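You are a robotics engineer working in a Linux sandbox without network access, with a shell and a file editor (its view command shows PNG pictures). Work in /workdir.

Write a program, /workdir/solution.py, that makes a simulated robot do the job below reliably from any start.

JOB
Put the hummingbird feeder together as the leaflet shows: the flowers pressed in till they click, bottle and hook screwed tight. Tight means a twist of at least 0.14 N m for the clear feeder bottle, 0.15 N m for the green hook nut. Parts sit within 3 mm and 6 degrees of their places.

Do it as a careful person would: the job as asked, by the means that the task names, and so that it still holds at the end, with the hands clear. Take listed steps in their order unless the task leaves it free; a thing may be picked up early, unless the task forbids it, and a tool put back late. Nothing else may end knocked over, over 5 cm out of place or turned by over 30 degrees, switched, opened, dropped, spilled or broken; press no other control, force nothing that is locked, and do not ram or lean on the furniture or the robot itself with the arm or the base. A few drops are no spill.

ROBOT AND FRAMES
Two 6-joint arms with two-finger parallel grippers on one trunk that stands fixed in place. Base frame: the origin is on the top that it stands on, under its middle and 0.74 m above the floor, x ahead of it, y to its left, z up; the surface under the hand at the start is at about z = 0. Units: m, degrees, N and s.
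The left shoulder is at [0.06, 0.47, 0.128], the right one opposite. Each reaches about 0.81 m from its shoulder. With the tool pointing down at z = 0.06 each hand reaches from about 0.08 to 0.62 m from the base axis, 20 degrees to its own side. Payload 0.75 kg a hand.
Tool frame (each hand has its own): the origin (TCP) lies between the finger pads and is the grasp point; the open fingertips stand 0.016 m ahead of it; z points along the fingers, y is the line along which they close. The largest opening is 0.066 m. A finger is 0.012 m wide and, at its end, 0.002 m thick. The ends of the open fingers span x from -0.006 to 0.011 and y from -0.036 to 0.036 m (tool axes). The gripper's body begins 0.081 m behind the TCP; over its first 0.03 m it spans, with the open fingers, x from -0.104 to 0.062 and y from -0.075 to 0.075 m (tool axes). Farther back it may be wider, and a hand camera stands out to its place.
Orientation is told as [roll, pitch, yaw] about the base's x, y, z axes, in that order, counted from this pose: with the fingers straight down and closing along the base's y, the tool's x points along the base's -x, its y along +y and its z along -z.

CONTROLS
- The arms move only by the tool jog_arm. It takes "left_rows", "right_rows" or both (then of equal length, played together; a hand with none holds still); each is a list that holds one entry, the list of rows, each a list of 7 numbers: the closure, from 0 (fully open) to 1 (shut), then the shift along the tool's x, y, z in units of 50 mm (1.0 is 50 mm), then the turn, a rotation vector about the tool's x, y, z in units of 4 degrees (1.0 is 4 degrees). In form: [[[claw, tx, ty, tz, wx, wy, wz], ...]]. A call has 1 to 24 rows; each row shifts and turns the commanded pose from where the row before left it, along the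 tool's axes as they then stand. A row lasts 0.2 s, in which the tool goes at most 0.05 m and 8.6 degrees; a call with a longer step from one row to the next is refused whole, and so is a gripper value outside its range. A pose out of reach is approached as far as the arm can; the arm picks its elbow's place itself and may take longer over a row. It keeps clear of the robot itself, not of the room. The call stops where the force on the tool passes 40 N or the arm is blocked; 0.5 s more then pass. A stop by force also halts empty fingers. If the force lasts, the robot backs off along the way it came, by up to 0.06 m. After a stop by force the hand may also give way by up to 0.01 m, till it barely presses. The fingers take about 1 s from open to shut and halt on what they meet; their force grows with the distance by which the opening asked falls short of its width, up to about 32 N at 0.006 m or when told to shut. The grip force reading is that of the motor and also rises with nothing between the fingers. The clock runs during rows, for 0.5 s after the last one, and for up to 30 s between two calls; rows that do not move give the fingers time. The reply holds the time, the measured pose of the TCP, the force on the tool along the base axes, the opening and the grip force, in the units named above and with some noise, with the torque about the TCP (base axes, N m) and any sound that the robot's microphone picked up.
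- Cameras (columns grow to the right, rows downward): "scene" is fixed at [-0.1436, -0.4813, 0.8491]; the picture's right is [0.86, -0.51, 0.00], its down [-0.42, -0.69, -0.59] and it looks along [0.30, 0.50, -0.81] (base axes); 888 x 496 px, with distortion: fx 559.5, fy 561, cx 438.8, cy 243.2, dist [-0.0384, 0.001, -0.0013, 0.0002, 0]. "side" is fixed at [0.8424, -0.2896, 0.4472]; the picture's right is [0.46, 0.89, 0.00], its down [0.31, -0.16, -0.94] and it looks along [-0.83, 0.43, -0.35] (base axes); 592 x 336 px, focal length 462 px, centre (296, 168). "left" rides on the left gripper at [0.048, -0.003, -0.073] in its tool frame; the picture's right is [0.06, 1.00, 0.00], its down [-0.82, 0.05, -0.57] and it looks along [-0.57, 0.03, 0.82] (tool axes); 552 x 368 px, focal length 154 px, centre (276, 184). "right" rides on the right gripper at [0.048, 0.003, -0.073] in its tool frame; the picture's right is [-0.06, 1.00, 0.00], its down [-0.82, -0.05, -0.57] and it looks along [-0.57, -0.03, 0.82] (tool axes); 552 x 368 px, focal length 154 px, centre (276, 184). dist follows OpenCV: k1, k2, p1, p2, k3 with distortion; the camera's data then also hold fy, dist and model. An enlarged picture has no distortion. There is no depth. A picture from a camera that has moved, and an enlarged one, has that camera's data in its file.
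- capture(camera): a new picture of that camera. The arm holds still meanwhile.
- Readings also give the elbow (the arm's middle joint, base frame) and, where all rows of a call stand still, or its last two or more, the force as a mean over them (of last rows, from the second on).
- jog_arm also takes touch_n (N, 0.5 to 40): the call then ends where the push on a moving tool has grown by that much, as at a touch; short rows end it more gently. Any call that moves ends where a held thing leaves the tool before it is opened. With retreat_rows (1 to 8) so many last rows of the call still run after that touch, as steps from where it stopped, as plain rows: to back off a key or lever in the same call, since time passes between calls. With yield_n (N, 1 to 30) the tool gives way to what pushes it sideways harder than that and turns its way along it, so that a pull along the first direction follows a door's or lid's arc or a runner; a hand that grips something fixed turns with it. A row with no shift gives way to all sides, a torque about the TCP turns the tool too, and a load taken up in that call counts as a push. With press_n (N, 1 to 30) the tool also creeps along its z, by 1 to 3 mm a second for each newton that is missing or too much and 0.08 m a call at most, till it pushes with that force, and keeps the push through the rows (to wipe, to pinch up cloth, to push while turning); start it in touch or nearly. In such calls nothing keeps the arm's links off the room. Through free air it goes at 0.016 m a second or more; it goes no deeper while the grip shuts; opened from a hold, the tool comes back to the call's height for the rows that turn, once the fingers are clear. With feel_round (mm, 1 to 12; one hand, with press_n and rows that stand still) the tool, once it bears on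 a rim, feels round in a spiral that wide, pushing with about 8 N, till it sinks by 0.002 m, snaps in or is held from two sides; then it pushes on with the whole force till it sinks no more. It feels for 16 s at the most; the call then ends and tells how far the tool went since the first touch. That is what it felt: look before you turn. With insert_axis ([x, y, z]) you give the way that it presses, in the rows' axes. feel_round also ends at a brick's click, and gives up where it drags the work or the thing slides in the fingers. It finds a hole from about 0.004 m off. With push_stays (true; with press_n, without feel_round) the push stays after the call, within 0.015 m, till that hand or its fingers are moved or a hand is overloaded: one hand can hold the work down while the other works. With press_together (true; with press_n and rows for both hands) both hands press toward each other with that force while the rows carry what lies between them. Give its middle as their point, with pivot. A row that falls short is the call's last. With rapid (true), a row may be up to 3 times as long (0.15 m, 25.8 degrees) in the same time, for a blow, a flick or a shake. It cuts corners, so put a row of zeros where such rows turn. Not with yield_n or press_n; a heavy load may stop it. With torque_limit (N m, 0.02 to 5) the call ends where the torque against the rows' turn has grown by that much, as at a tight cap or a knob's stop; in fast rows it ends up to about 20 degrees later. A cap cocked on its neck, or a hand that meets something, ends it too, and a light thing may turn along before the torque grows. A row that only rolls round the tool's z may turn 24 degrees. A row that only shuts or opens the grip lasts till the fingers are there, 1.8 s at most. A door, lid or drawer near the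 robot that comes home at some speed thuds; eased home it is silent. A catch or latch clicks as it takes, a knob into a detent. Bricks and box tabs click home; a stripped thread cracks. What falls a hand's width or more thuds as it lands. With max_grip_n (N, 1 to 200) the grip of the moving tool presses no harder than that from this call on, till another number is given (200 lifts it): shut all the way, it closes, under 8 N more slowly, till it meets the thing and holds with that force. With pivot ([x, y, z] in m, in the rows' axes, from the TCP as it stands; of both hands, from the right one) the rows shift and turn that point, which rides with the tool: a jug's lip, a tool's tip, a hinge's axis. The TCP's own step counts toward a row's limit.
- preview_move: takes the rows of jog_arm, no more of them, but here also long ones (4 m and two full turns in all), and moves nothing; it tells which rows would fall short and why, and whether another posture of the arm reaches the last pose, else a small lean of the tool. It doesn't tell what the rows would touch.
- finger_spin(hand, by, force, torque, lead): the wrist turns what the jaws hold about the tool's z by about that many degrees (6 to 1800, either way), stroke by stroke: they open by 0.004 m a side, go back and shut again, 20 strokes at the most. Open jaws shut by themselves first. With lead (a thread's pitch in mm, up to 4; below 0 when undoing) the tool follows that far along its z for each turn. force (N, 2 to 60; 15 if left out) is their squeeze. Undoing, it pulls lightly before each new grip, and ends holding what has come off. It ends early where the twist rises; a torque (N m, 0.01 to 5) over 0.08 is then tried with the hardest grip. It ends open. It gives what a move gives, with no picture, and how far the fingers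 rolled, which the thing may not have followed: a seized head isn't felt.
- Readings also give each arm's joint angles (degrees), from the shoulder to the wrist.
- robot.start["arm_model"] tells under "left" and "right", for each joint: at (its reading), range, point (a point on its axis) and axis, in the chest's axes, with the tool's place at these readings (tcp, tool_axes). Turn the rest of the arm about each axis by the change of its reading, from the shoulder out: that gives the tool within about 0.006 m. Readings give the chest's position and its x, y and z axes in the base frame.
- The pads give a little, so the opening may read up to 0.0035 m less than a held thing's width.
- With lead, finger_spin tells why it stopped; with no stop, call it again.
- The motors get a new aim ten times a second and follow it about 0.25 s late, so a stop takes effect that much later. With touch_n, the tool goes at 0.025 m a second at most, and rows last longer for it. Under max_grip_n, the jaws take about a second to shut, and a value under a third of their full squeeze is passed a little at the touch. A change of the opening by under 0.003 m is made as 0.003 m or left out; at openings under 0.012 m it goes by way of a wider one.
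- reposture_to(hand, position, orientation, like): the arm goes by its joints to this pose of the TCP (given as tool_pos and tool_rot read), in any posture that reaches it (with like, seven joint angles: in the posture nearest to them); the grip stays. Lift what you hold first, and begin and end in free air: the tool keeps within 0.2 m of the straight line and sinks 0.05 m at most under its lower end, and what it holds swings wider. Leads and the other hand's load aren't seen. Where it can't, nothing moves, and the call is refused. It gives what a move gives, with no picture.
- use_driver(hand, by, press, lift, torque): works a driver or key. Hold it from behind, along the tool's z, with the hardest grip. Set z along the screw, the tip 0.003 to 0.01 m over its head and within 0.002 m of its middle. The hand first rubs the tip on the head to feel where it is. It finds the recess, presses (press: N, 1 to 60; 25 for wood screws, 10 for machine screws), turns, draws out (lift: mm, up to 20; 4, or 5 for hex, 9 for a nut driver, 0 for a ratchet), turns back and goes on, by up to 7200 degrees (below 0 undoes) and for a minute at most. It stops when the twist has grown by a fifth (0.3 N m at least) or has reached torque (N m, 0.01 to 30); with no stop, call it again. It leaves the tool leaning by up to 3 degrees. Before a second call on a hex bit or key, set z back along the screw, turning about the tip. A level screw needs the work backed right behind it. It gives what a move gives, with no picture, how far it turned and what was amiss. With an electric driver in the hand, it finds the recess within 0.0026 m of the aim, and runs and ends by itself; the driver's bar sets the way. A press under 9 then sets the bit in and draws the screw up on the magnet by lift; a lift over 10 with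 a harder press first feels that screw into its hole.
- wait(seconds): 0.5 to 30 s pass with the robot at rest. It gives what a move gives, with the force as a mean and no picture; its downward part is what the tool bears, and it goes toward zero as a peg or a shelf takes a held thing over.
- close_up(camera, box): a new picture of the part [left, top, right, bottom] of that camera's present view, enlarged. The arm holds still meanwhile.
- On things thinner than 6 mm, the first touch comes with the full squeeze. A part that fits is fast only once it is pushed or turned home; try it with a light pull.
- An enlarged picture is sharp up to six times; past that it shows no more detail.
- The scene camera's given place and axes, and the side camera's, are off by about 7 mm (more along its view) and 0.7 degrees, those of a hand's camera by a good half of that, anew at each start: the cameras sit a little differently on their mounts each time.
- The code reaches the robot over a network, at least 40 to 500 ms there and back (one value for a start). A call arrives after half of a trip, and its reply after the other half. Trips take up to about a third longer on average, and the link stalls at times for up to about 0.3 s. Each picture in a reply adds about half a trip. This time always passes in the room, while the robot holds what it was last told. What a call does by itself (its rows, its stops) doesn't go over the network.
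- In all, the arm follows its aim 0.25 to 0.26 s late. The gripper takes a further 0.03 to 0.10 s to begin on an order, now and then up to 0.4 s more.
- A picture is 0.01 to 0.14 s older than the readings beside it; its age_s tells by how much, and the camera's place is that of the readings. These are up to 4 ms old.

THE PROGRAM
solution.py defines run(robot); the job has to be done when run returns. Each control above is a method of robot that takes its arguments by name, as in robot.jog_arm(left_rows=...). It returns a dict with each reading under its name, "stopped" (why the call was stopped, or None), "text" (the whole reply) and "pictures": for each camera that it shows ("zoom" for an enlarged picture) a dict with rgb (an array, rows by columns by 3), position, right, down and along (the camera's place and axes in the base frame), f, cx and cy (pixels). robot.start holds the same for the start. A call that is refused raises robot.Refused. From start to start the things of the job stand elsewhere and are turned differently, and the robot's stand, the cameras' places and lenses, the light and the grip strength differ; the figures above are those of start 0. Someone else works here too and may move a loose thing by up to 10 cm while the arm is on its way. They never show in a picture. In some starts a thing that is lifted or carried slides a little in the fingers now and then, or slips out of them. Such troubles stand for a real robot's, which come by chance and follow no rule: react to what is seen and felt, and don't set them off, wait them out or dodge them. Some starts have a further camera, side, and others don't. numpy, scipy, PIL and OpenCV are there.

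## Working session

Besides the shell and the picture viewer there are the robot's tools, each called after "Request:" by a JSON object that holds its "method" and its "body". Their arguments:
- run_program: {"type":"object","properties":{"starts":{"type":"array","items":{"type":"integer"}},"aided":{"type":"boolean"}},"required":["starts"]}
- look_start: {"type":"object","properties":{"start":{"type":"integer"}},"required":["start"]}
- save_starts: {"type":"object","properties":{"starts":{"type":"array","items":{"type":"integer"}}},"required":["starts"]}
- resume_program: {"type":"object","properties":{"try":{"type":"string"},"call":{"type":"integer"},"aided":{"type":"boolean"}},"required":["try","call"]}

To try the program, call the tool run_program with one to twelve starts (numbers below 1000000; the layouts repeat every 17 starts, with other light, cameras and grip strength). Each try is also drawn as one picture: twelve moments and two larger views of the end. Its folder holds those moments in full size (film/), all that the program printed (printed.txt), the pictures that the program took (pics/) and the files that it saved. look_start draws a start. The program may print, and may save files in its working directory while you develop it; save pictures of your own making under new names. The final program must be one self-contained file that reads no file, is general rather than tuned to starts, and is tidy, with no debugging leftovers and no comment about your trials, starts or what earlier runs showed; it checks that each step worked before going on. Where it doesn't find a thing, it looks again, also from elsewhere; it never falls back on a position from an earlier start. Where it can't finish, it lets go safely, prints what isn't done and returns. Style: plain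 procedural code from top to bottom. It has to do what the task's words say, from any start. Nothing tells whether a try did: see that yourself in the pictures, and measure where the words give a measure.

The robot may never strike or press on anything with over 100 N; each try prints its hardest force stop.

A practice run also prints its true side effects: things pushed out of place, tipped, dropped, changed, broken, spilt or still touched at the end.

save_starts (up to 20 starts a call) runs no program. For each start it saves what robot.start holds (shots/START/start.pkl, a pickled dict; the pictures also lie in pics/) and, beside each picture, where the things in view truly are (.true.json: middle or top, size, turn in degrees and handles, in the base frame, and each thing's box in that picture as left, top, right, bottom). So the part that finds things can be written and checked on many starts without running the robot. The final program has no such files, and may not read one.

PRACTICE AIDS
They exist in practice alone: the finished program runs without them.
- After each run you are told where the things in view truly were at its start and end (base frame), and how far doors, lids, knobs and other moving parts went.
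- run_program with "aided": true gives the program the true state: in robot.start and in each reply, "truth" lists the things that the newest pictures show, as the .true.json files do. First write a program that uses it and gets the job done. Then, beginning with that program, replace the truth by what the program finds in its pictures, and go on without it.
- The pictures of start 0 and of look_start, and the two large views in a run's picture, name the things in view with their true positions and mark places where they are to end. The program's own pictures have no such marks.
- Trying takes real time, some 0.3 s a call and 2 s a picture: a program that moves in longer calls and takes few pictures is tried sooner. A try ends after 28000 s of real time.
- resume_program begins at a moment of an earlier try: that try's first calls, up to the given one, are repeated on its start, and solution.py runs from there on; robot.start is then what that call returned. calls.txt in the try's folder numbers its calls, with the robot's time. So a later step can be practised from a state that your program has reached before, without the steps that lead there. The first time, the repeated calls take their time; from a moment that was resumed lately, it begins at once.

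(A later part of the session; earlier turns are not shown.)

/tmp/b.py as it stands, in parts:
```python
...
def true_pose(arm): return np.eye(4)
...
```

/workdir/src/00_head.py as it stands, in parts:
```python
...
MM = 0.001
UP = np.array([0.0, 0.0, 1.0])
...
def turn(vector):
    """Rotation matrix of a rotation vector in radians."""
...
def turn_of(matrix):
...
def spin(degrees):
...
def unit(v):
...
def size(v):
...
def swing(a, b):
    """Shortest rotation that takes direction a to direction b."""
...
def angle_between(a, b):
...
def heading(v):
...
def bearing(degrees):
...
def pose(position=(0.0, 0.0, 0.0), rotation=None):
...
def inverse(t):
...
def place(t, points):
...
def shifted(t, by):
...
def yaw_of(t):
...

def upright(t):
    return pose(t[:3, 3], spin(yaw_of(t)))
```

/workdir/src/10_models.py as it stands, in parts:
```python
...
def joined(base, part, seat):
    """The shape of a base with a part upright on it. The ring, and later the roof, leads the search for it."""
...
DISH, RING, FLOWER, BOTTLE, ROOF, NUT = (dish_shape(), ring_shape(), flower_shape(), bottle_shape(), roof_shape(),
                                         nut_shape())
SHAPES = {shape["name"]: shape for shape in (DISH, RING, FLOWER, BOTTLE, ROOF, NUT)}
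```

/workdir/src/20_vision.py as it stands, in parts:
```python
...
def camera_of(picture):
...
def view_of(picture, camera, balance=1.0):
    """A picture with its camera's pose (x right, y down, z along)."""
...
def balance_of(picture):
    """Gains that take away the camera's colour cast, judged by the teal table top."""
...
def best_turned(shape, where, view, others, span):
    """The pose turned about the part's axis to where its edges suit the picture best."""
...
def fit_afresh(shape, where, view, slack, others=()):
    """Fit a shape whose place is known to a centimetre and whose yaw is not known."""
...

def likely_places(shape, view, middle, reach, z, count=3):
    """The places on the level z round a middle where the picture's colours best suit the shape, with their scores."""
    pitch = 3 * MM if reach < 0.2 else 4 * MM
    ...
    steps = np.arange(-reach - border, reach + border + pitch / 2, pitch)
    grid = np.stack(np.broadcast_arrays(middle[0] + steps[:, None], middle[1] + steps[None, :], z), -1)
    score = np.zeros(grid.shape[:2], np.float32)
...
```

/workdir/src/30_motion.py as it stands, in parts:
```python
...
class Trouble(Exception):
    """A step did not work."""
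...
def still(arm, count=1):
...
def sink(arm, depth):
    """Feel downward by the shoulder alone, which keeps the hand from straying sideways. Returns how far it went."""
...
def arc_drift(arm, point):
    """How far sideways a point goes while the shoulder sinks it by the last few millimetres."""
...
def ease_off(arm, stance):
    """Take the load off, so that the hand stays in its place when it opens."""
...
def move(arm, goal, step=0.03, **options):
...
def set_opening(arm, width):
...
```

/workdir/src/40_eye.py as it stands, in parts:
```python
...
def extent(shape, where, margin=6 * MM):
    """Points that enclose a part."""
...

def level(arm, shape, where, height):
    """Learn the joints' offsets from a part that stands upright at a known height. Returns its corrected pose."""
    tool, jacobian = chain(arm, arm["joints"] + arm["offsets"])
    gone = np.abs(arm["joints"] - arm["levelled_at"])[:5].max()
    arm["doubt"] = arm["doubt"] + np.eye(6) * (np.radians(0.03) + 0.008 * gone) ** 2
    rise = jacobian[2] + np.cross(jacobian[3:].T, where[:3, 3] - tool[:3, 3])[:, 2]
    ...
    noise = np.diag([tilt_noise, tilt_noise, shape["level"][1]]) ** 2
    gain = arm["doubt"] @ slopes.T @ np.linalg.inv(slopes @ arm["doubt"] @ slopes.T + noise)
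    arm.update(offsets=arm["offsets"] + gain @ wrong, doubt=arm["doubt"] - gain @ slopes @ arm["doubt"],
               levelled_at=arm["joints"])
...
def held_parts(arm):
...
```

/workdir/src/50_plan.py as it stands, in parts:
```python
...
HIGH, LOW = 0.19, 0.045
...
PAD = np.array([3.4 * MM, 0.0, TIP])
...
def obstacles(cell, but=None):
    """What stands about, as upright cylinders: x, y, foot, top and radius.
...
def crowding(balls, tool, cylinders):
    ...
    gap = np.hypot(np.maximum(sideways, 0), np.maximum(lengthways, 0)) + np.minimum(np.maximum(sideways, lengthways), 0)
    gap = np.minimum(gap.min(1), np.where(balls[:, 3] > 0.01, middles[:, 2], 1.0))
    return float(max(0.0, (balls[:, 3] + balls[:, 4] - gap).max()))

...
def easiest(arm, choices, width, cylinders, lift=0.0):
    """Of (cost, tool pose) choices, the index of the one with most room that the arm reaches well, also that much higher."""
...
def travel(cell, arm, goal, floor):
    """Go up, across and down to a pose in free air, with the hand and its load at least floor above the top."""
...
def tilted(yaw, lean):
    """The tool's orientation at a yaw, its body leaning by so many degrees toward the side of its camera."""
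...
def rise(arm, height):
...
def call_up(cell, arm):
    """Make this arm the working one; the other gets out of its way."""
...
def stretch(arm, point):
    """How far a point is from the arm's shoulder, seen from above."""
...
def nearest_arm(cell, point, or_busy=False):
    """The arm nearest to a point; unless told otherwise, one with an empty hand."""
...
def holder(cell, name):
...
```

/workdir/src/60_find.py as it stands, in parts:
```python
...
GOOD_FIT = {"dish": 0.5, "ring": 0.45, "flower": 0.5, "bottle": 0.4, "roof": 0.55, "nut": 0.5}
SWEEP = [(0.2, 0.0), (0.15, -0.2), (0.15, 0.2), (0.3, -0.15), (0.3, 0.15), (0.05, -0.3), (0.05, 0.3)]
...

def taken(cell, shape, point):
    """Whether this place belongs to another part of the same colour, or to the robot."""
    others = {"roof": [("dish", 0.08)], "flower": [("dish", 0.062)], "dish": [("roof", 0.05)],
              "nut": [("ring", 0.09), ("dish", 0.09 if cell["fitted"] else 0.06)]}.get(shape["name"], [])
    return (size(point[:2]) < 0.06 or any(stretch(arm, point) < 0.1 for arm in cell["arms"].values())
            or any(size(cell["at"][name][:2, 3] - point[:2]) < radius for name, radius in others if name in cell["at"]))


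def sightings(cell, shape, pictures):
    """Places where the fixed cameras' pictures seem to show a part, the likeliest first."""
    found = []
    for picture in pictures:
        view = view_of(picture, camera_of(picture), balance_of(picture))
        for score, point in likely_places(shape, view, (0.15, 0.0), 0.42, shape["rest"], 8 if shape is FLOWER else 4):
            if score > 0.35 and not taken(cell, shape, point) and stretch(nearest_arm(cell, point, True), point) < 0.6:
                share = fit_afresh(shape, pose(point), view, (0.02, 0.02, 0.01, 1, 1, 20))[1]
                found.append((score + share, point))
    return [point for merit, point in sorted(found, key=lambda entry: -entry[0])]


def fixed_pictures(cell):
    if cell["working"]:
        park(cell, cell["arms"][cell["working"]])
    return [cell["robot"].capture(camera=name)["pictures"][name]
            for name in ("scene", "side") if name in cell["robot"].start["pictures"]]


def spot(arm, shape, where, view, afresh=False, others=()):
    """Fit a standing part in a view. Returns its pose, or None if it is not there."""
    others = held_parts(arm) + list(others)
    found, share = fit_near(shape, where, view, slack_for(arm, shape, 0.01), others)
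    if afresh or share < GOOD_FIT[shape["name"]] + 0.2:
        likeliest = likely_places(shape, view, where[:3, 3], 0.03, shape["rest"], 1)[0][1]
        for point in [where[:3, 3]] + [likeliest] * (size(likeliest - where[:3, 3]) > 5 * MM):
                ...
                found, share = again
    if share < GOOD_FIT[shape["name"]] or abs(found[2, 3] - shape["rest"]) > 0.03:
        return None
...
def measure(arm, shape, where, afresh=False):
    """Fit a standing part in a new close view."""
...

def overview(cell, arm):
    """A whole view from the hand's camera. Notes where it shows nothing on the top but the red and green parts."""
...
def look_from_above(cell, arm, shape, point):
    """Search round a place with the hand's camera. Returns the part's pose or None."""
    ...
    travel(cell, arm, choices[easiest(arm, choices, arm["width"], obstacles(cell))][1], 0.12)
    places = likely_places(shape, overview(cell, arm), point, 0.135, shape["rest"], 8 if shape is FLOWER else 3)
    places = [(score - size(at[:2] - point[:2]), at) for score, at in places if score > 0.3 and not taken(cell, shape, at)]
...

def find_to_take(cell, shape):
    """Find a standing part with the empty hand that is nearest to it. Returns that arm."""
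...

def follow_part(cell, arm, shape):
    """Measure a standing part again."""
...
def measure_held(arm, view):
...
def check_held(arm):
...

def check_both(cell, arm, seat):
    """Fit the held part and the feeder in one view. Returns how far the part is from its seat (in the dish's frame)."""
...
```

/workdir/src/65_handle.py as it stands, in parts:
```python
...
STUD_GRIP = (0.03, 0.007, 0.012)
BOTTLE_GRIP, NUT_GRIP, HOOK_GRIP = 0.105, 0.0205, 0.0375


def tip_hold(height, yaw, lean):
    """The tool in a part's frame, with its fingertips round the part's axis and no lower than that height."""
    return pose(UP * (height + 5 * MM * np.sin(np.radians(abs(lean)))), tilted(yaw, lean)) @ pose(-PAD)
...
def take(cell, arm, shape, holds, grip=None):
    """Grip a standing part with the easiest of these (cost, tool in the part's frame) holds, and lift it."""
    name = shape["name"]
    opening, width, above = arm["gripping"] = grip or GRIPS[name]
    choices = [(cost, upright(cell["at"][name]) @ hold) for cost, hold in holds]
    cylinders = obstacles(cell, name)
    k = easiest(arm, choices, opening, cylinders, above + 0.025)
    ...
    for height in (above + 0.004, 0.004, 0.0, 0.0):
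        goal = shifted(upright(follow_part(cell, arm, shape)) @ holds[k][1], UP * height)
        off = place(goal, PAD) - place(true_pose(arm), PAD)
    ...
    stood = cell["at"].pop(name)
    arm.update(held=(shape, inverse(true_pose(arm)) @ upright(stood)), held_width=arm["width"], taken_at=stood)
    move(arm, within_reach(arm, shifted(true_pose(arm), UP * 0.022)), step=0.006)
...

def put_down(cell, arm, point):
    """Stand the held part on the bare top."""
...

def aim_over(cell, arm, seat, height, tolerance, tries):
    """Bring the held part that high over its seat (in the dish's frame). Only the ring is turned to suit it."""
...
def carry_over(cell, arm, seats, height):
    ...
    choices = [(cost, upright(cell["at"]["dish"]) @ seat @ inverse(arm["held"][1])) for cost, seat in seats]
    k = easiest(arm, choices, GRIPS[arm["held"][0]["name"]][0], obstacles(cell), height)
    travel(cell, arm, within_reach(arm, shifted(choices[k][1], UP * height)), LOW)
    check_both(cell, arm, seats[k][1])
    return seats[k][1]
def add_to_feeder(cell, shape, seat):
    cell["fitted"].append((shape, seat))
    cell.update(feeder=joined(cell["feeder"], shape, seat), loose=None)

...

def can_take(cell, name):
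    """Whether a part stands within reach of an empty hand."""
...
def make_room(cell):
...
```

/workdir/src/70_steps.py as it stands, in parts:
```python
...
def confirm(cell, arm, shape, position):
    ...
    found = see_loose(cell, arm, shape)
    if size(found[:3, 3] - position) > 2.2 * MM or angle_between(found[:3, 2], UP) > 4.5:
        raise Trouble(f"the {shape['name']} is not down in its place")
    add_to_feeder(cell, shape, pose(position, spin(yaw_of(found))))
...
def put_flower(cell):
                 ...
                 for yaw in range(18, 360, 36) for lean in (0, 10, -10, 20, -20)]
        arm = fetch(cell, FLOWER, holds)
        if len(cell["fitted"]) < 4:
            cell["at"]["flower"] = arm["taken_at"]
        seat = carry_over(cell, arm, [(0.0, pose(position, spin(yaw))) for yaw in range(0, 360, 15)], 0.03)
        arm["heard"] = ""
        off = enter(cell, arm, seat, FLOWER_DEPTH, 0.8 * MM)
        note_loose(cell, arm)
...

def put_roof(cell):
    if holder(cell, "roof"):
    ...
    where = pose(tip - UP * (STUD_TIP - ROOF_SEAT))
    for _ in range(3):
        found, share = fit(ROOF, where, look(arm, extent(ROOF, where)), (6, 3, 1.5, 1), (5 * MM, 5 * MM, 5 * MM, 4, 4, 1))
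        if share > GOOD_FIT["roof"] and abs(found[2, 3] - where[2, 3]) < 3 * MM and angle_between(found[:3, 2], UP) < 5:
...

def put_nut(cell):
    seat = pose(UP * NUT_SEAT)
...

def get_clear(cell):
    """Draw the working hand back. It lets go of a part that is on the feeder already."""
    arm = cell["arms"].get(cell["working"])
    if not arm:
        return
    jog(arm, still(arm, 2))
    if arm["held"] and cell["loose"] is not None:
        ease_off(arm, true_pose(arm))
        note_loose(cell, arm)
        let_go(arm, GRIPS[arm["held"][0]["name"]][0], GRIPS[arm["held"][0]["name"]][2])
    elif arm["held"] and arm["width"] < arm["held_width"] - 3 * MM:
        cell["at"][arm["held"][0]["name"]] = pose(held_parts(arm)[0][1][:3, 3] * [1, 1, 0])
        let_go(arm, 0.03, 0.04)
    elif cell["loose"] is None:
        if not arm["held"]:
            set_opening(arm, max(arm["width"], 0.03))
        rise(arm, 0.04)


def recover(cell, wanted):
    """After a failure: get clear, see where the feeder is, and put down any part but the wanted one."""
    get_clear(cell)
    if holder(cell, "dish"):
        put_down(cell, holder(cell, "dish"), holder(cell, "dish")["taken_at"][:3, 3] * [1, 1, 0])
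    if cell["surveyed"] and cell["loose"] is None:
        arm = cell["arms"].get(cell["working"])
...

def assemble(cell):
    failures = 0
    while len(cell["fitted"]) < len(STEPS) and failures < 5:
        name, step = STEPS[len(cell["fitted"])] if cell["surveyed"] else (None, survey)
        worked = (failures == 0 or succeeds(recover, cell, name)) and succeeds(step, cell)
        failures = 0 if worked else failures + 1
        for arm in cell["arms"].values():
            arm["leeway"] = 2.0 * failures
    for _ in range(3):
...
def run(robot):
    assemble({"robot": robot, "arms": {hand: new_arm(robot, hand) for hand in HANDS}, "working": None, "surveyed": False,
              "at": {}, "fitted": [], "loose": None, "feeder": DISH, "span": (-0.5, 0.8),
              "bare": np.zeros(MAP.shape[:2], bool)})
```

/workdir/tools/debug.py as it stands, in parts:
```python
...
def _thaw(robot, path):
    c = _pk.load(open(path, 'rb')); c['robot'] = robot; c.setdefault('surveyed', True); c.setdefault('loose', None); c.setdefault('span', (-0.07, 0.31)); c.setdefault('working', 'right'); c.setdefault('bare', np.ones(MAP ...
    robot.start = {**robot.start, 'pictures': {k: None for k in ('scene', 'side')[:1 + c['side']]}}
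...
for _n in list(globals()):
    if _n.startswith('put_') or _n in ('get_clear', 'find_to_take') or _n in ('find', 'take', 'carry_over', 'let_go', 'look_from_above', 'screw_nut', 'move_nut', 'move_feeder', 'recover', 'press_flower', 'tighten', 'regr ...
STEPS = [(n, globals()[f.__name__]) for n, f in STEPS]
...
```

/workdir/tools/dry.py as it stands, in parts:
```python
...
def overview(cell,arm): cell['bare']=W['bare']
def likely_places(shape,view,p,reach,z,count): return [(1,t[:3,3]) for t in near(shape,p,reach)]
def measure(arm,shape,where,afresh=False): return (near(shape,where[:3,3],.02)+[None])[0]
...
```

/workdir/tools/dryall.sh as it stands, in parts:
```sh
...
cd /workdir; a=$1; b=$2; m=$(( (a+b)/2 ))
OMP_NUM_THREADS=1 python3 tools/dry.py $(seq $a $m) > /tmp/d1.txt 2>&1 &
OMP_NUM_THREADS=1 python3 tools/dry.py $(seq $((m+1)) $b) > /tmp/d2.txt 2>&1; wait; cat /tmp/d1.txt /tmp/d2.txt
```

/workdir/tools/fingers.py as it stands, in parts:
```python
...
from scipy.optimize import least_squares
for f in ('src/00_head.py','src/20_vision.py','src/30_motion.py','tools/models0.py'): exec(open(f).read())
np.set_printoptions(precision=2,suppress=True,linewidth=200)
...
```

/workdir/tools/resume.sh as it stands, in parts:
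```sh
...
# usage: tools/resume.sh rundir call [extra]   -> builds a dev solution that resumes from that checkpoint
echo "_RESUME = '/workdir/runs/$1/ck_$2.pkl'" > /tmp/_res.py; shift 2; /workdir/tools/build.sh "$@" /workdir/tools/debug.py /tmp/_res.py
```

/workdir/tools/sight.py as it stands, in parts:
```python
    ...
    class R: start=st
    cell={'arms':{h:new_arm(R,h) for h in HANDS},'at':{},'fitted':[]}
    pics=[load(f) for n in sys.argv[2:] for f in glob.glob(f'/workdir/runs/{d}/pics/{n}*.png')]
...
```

```bash
cd /workdir && cp -r src /tmp/src_021 && cat > /tmp/e.py <<'E'
exec(open('/workdir/tools/ed.py').read())
# ---- shapes
sub('src/10_models.py','''SHAPES = {shape''','''LYING_BOTTLE = {**BOTTLE, "marks": [("pale", 16, 22, 0.7), ("pale", 42, 22, 0.8), ("pale", 100, 22, -1.0)]}
SHAPES = {shape''')
sub('src/00_head.py','''def upright(t):
    return pose(t[:3, 3], spin(yaw_of(t)))
''','''def tilt_of(t):
    return angle_between(t[:3, 2], UP)


def upright(t):
    return pose(t[:3, 3], spin(yaw_of(t)))


def settled(t):
    """The pose of a part set upright, unless it has fallen."""
    return upright(t) if tilt_of(t) < 5 else t
''')
# ---- vision
sub('src/20_vision.py','''def likely_places(''','''# For a fallen part: the tilts and turns about its axis that are tried, the height of its middle, how far to search.
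FALLS = {"ring": ((0, 12), (0,), 0.005, (12, 6)), "flower": ((0, 38, 90, 180), (0, 24, 48), 0.0125, (7, 3)),
         "bottle": ((90,), (0,), 0.08, (30, 15, 6)), "roof": ((0, 15), (0,), 0.01, (14, 6)),
         "nut": ((0, 103), (0, 90, 180, 270), 0.009, (12, 5))}


def fit_fallen(shape, point, view, others=()):
    """Fit a part that may lie any way round at about that point."""
    tilts, turns, middle, reaches = FALLS[shape["name"]]
    slack = (0.03, 0.03, 0.015, 12, 12, 15)
    starts = [pose(point + UP * min(middle, 0.022), spin(way) @ turn([0, np.radians(tilt), 0]) @ spin(own)) @ pose(-UP * middle)
              for tilt in tilts for own in turns for way in range(0, 360 if 0 < tilt < 180 else 30, 30)]
    rough = sorted((fit(shape, start, view, reaches, slack, others, by_colour=True) for start in starts), key=lambda entry: -entry[1])
    rough = [best_turned(shape, where, view, others, 45) if shape is RING else where for where, _ in rough[:12]]
    return max((fit(shape, where, view, (3, 2, 1.2, 1), slack, others) for where in rough), key=lambda entry: entry[1])


def likely_places(''')
# ---- levelling gate
sub('src/40_eye.py','''    gain = arm["doubt"] @ slopes.T @ np.linalg.inv(slopes @ arm["doubt"] @ slopes.T + noise)
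''','''    surprise = np.linalg.inv(slopes @ arm["doubt"] @ slopes.T + noise)
    if wrong @ surprise @ wrong > 36 or tilt_of(where) > 12:
        return where
    gain = arm["doubt"] @ slopes.T @ surprise
''')
sub('src/40_eye.py','''    """Learn the joints' offsets from a part that stands upright at a known height. Returns its corrected pose."""''',
'''    """Learn the joints' offsets from a part, if it stands upright at its known height. Returns its corrected pose."""''')
# ---- table under the fingers
sub('src/50_plan.py','''    gap = np.minimum(gap.min(1), np.where(balls[:, 3] > 0.01, middles[:, 2], 1.0))
''','''    gap = np.minimum(gap.min(1), middles[:, 2] + (balls[:, 3] + balls[:, 4]) * (balls[:, 3] < 0.01))
''')
# ---- finding
between('src/60_find.py','def taken(','def fixed_pictures','''def taken(cell, shape, point):
    """Whether this place belongs to another part of the same colour, or to the robot."""
    others = {"roof": [("dish", 0.08)], "dish": [("roof", 0.05)],
              "nut": [("ring", 0.09), ("dish", 0.09)] * (not cell["failures"])}.get(shape["name"], [])
    others = [(cell["at"][name][:3, 3], radius) for name, radius in others if name in cell["at"]]
    others += [(place(cell["at"]["dish"], seat[:3, 3]), 0.016 if cell["failures"] else 0.05)
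               for part, seat in cell["fitted"] if part is FLOWER and shape is FLOWER]
    others += [(np.zeros(3), 0.06)] + [(arm["points"][1], 0.1) for arm in cell["arms"].values()]
    return any(size(middle[:2] - point[:2]) < radius for middle, radius in others)


def candidates(cell, shape, view, middle, reach):
    """Scores and places where a picture's colours suit a part. After a failure the part may also lie on its side."""
    count = 8 if shape is FLOWER else 4
    looks = [shape] + [LYING_BOTTLE] * (shape is BOTTLE and cell["failures"] > 0)
    return [(score, point) for look_of_it in looks for score, point in likely_places(look_of_it, view, middle, reach, count)
            if score > 0.33 and not taken(cell, shape, point)]


def sightings(cell, shape, pictures):
    """Places where the fixed cameras' pictures seem to show a part, the likeliest first."""
    found = []
    for picture in pictures:
        view = view_of(picture, camera_of(picture), balance_of(picture))
        for score, point in candidates(cell, shape, view, (0.15, 0.0), 0.42):
            if point[0] > -0.12 and stretch(nearest_arm(cell, point, True), point) < 0.6:
                share = fit_afresh(shape, pose(point), view, (0.02, 0.02, 0.01, 1, 1, 20))[1]
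                found.append((score + share, point))
    return [point for merit, point in sorted(found, key=lambda entry: -entry[0])]


''')
sub('src/20_vision.py','''def likely_places(shape, view, middle, reach, z, count=3):
    """The places on the level z round a middle where the picture's colours best suit the shape, with their scores."""''',
'''def likely_places(shape, view, middle, reach, count):
    """The places round a middle where the picture's colours best suit a standing part, with their scores."""''')
sub('src/20_vision.py','''middle[1] + steps[None, :], z), -1)''','''middle[1] + steps[None, :], shape["rest"]), -1)''')
sub('src/60_find.py','''where[:3, 3], 0.03, shape["rest"], 1)''','''where[:3, 3], 0.03, 1)''')
sub('src/60_find.py','''abs(found[2, 3] - shape["rest"]) > 0.03''','''abs(found[2, 3] - where[2, 3]) > 0.03''')
sub('src/60_find.py','''def overview(''','''def measure_fallen(cell, arm, shape, point):
    """Fit a part that may have fallen in a new close view."""
    radius = max(breadth(cell, shape["name"]), shape["solids"][:, 3].max() * 0.8) + 0.012
    view = look(arm, point + UP * 0.015 + [bearing(45 * k) * radius for k in range(8)])
    where, share = fit_fallen(shape, point, view)
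    return where if share > GOOD_FIT[shape["name"]] and -0.015 < where[2, 3] < 0.07 else None


def overview(''')
between('src/60_find.py','''    places = likely_places(shape, overview(cell, arm)''','def find_to_take','''    wary = cell["failures"] > 0 and shape["name"] in FALLS
    places = candidates(cell, shape, overview(cell, arm), point, 0.2 if wary else 0.135)
    places.sort(key=lambda entry: size(entry[1][:2] - point[:2]) * (10 if wary else 1) - entry[0])
    for _, at in places[:5 if wary else 3]:
        where = measure(arm, shape, pose(at), afresh=True)
        if wary and (where is None or abs(where[2, 3] - shape["rest"]) > 3 * MM):
            fallen = measure_fallen(cell, arm, shape, at)
            where = where if fallen is None else fallen
        if where is not None:
            return where
    return None


def find(cell, shape, arm=None):
    """Find a part: where it was last seen, then where the fixed cameras show it, then all over the top."""
    name = shape["name"]
    for stage in range(3):
        if stage == 0:
            points = [cell["at"][name][:3, 3]] if name in cell["at"] else []
        elif stage == 1:
            points = sightings(cell, shape, fixed_pictures(cell))[:3]
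        else:
            points = [np.array(point) for point in SWEEP] * (cell["failures"] > 0)
        for point in points:
            seeker = arm if arm and stretch(arm, point) < 0.66 else nearest_arm(cell, point)
            try:
                where = look_from_above(cell, call_up(cell, seeker), shape, point)
            except Trouble as trouble:
                print(f"Looking for the {name}: {trouble}.")
                continue
            if where is not None:
                cell["at"][name] = where
                return where
    raise Trouble(f"the {name} was not found")


''')
between('src/60_find.py','def find_to_take','def follow_part','')
# ---- handling
sub('src/65_handle.py','''    choices = [(cost, upright(cell["at"][name]) @ hold) for cost, hold in holds]
''','''    tools = [settled(cell["at"][name]) @ hold for _, hold in holds]
    choices = [(cost + 40 * abs(tool[2, 1]), tool) for (cost, _), tool in zip(holds, tools)]
''')
sub('src/65_handle.py','''shifted(upright(follow_part(cell, arm, shape)) @''','''shifted(settled(follow_part(cell, arm, shape)) @''')
sub('src/65_handle.py','''@ upright(stood)), held_width''','''@ settled(stood)), held_width''')
sub('src/65_handle.py','''"""Grip a standing part with''','''"""Grip a part with''')
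between('src/65_handle.py','def put_down(','def aim_over','''def foot(shape, where):
    """The height of a part's lowest point."""
    return min(where[2, 3], place(where, shape["edges"][:, :3])[:, 2].min())


def put_down(cell, arm, point):
    """Stand the held part on the bare top, as upright as the hand can lean."""
    shape, hold = arm["held"]
    opening, _, above = arm["gripping"]
    lean = turn_of(swing(hold[2, :3], -UP)) * (shape["solids"][:, 3].max() < 0.1)
    resting = pose(rotation=turn(unit(lean) * max(0.0, size(lean) - np.radians(MOST_LEAN))))
    choices = [(0.0, pose(point - UP * foot(shape, resting), spin(yaw)) @ resting @ inverse(hold)) for yaw in range(0, 360, 15)]
    goal = choices[easiest(arm, choices, opening, obstacles(cell), 0.03)][1]
    travel(cell, arm, shifted(goal, UP * 0.008), 0.025)
    measure_held(arm, look(arm, extent(*held_parts(arm)[0])))
    touch_down(arm, foot(*held_parts(arm)[0]) + 4 * MM)
    ease_off(arm, true_pose(arm))
    if foot(*held_parts(arm)[0]) > 0.015:
        raise Trouble(f"the {shape['name']} did not get down to the top")
    cell["at"][shape["name"]] = held_parts(arm)[0][1]
    let_go(arm, opening, above + 0.02)


''')
sub('src/65_handle.py','''BOTTLE_GRIP, NUT_GRIP, HOOK_GRIP = 0.105, 0.0205, 0.0375
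''','''BOTTLE_GRIP, NUT_GRIP, HOOK_GRIP = 0.105, 0.0205, 0.0375
# How far the hand may lean with its fingertips near the top, and how far a part may be tilted for its usual holds.
MOST_LEAN = 38
MOST_TILT = {"dish": 20, "ring": 30, "flower": 60, "bottle": 100, "roof": 30, "nut": 15}
''')
sub('src/65_handle.py','''def can_take(cell, name):''','''def stand_up(cell, arm, shape):
    """Take a part that lies with the hand leaning one way, and put it down with the hand leaning the other way."""
    where = cell["at"][shape["name"]]
    middle = place(where, UP * FALLS[shape["name"]][2]) - UP * 2 * MM
    holds = [inverse(where) @ pose(middle, tilted(heading(where[:3, 2]) + yaw, lean)) @ pose(-PAD)
             for yaw in range(0, 360, 10) for lean in (MOST_LEAN, -MOST_LEAN)]
    take(cell, arm, shape, [(angle_between(hold[:3, 2], -UP) + 100 * abs(hold[2, 1]), hold) for hold in holds])
    put_aside(cell, arm)


def find_to_take(cell, shape):
    """Find a part with the empty hand that is nearest to it, and stand it up if need be. Returns that arm."""
    for _ in range(4):
        arm = nearest_arm(cell, find(cell, shape)[:3, 3])
        if arm["hand"] != cell["working"]:
            find(cell, shape, arm)
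        if tilt_of(cell["at"][shape["name"]]) < MOST_TILT[shape["name"]]:
            return call_up(cell, arm)
        stand_up(cell, call_up(cell, arm), shape)
    raise Trouble(f"the {shape['name']} would not stand")


def can_take(cell, name):''')
sub('src/65_handle.py','''    k = easiest(arm, choices, GRIPS[arm["held"][0]["name"]][0], obstacles(cell), height)
''','''    k = easiest(arm, choices, GRIPS[arm["held"][0]["name"]][0], obstacles(cell), height)
    cell["seat"] = seats[k][1]
''')
sub('src/65_handle.py','''    cell.update(feeder=joined(cell["feeder"], shape, seat), loose=None)''','''    cell.update(feeder=joined(cell["feeder"], shape, seat), loose=None, seat=None)''')
# ---- steps
sub('src/70_steps.py','''    if size(found[:3, 3] - position) > 2.2 * MM or angle_between(found[:3, 2], UP) > 4.5:
''','''    if size(found[:3, 3] - position) > 2.2 * MM or tilt_of(found) > 4.5:
        if shape is RING:
            cell["at"]["ring"], cell["loose"] = cell["at"]["dish"] @ found, None
''')
sub('src/70_steps.py','''        arm["heard"] = ""
        off = enter(cell, arm, seat, FLOWER_DEPTH''','''        off = enter(cell, arm, seat, FLOWER_DEPTH''')
sub('src/70_steps.py','''        arm = fetch(cell, FLOWER, holds)
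''','''        arm = fetch(cell, FLOWER, holds)
        arm["heard"] = ""
''')
between('src/70_steps.py','def put_roof(','def put_nut(','''def lower_roof(cell):
    """Take the roof and let it down over the stud."""
    if holder(cell, "roof"):
        put_aside(cell, call_up(cell, holder(cell, "roof")))
    make_room(cell)
    arm = nearest_arm(cell, cell["at"]["roof"][:3, 3])
    rehearsal = rehearse_roof(cell, arm)
    find(cell, ROOF, arm)
    take(cell, call_up(cell, arm), ROOF, [(0.0, tip_hold(22.5 * MM, yaw, rehearsal["lean"])) for yaw in range(0, 360, 20)])
    arm["offsets"] = rehearsal["offsets"]
    travel(cell, arm, rehearsal["beside"], LOW)
    tip = stud_tip(cell, arm) + rehearsal["drift"]
    cell["at"]["dish"], cell["seat"] = pose(tip - UP * STUD_TIP, spin(yaw_of(cell["at"]["dish"]))), pose(UP * ROOF_SEAT)
    for k, aside in enumerate([np.zeros(3)] + [bearing(120 * k + 60 * (k // 3)) * 1.7 * MM for k in range(6)]):
        check_held(arm)
        mouth = place(arm["held"][1], UP * 17 * MM)
        straightened = swing(held_parts(arm)[0][1][:3, 2], UP) @ true_pose(arm)[:3, :3]
        goal = pose(tip + aside - arc_drift(arm, tip) + UP * 4 * MM, straightened) @ pose(-mouth)
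        if k == 0:
            move(arm, shifted(goal, UP * 0.021))
            move(arm, goal, step=0.012)
        trim(arm, goal, mouth, 0.7 * MM, 1.6 * MM, tries=8)
        touch_down(arm, place(true_pose(arm), mouth)[2] - tip[2] + 7 * MM)
        if place(true_pose(arm), mouth)[2] < tip[2] - 4 * MM:
            break
        sink(arm, -6 * MM)
    else:
        raise Trouble("the roof did not go onto the stud")
    move(arm, shifted(true_pose(arm), UP * (ROOF_SEAT + 6 * MM - held_parts(arm)[0][1][2, 3])), step=0.004)
    touch_down(arm, held_parts(arm)[0][1][2, 3] - ROOF_SEAT + 2 * MM)
    ease_off(arm, true_pose(arm))
    cell["loose"] = cell["seat"]
    let_go(arm, GRIPS["roof"][0], 0.03)


def put_roof(cell):
    if cell["loose"] is None:
        lower_roof(cell)
    arm, where = cell["arms"][cell["working"]], cell["at"]["dish"] @ pose(UP * ROOF_SEAT)
    for _ in range(3):
        found, share = fit(ROOF, where, look(arm, extent(ROOF, where)), (6, 3, 1.5, 1), (5 * MM, 5 * MM, 5 * MM, 4, 4, 1))
        if share > GOOD_FIT["roof"] and abs(found[2, 3] - where[2, 3]) < 3 * MM and tilt_of(found) < 5:
            add_to_feeder(cell, ROOF, pose(UP * ROOF_SEAT))
            return
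        rise(arm, 0.015)
    cell["at"]["roof"], cell["loose"] = pose(where[:3, 3] * [1, 1, 0]), None
    raise Trouble("the roof does not rest on the bottle")


''')
between('src/70_steps.py','def get_clear(','def recover(','''def get_clear(cell):
    """Draw the working hand back. It lets go of a part that is on the feeder already, and notes where one fell."""
    arm = cell["arms"].get(cell["working"])
    if not arm:
        return
    jog(arm, still(arm, 2))
    if arm["held"] and arm["width"] < arm["held_width"] - 3 * MM and cell["loose"] is None:
        shape, where = held_parts(arm)[0]
        if cell["seat"] is not None and size((cell["at"]["dish"] @ cell["seat"] - where)[:2, 3]) < 0.012:
            cell["loose"] = cell["seat"]
        else:
            cell["at"][shape["name"]] = pose(where[:3, 3] * [1, 1, 0])
        let_go(arm, GRIPS[shape["name"]][0], 0.02)
    elif arm["held"] and cell["loose"] is not None:
        ease_off(arm, true_pose(arm))
        note_loose(cell, arm)
        let_go(arm, GRIPS[arm["held"][0]["name"]][0], GRIPS[arm["held"][0]["name"]][2])
    elif cell["loose"] is None:
        if not arm["held"]:
            set_opening(arm, max(arm["width"], 0.03))
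        rise(arm, 0.04)
    cell["seat"] = None


''')
between('src/70_steps.py','def assemble(','''    for _ in range(3):
        if succeeds(leave''','''def assemble(cell):
    while len(cell["fitted"]) < len(STEPS) and cell["failures"] < 6:
        name, step = STEPS[len(cell["fitted"])] if cell["surveyed"] else (None, survey)
        worked = (cell["failures"] == 0 or succeeds(recover, cell, name)) and succeeds(step, cell)
        cell["failures"] = 0 if worked else cell["failures"] + 1
        for arm in cell["arms"].values():
            arm["leeway"] = 1.5 * cell["failures"]
''')
sub('src/70_steps.py','''"loose": None, "feeder": DISH,''','''"loose": None, "seat": None, "failures": 0, "feeder": DISH,''')
# ---- dev tools
sub('tools/dry.py','def likely_places(shape,view,p,reach,z,count)','def measure_fallen(*a): return None\ndef likely_places(shape,view,p,reach,count)')
sub('tools/debug.py',"c.setdefault('surveyed', True);","c.setdefault('surveyed', True); c.setdefault('failures', 0); c.setdefault('seat', None); [a.setdefault('leeway', 0.0) for a in c['arms'].values()];")
sub('tools/debug.py',"('get_clear', 'find_to_take')","('get_clear', 'find_to_take', 'stand_up', 'measure_fallen')")
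sub('tools/debug.py',"def check_both(","""def level(arm, shape, where, height):
    w = _level(arm, shape, where, height)
    if w is where: _say('   GATED', shape['name'], where[:3, 3] * 1e3, f'tilt {tilt_of(where):.1f}')
    return w
def check_both(""")
sub('tools/sight.py',"'fitted':[]}","'fitted':[],'failures':0}")
E
python3 /tmp/e.py && tools/dryall.sh 0 33 2>&1 | grep -v '{}$'; cat > tools/drop.py <<'E'
# dev: let held parts go at chosen moments. _DROPS = [(name, 'lift'|fraction of the carry|'over')]
_travel0, _enter0, _follow0 = travel, enter, follow
def _drop(arm):
    _DROPS.pop(0); set_opening(arm, arm['width'] + .007); set_opening(arm, 0.0); jog(arm, still(arm, 3)); _say('!! DROPPED', true_pose(arm)[:3, 3] * 1e3); raise Trouble('dropped')
def _due(arm): return _DROPS[0][1] if _DROPS and arm['held'] and arm['held'][0]['name'] == _DROPS[0][0] and _S.get('fails', 0) == 0 else None
def follow(arm, path, **o):
    d = _due(arm)
    if isinstance(d, float) and _sys._getframe(1).f_code.co_name == 'travel':
        _follow0(arm, path[:max(1, int(len(path) * d))], rest=0); _drop(arm)
    _follow0(arm, path, **o)
    if d == 'lift': _drop(arm)
_touch0 = touch_down
def touch_down(arm, depth):
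    if _due(arm) == 'over': _drop(arm)
    return _touch0(arm, depth)
_succeeds0 = succeeds
def succeeds(action, cell, *d):
    _S['fails'] = cell['failures']
    if len(cell['fitted']) >= globals().get('_UNTIL', 9): raise SystemExit
    return _succeeds0(action, cell, *d)
E
cat > tools/resume2.sh <<'E'
#!/bin/bash
# usage: tools/resume2.sh rundir call 'python line' [extras after debug]  -> resume build with drops
echo "_RESUME = '/workdir/runs/$1/ck_$2.pkl'" > /tmp/_res.py; echo "_DROPS = []" >> /tmp/_res.py; echo "$3" >> /tmp/_res.py; shift 3; /workdir/tools/build.sh /workdir/tools/debug.py /workdir/tools/drop.py "$@" /tmp/_res.py
E
chmod +x tools/resume2.sh; ls runs/021_start17/ck_* | tr '\n' ' '
```

```text
runs/021_start17/ck_102.pkl runs/021_start17/ck_156.pkl runs/021_start17/ck_202.pkl runs/021_start17/ck_267.pkl runs/021_start17/ck_299.pkl runs/021_start17/ck_388.pkl runs/021_start17/ck_439.pkl runs/021_start17/ck_53.pkl 
```

```bash
cd /workdir && wc -l src/* && ls tools runs | head -80
```

```text
   96 src/00_head.py
  109 src/10_models.py
  272 src/20_vision.py
  274 src/30_motion.py
  105 src/40_eye.py
  200 src/50_plan.py
  189 src/60_find.py
  323 src/65_handle.py
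  344 src/70_steps.py
 1912 total
runs:
002_start1
003_start1
004_start1
005_start0
005_start7
005_start9
006_start0
007_start14
007_start2
008_start0
009_start0
010_start0
011_start0
012_start0
013_start0
014_start0
015_start0
016_start0
017_start0
018_start1
018_start2
018_start3
018_start6
019_start13
019_start15
019_start2
019_start3
019_start4
019_start5
020_start13
020_start14
020_start16
020_start3
020_start7
020_start8
021_start10
021_start11
021_start12
021_start13
021_start16
021_start17
021_start18
021_start19
021_start20
021_start21
021_start22
021_start9
022_start21
023_start21

tools:
an1.py
an2.py
build.sh
calib.py
debug.py
dev.py
dims.py
drift.py
drop.py
dry.py
dryall.sh
dump.py
ed.py
fingers.py
handeye.py
kin.py
lg.sh
models0.py
mounts.pkl
respot.py
resume.sh
resume2.sh
sheet.py
show.py
sight.py
steps.sh
x1.py
```

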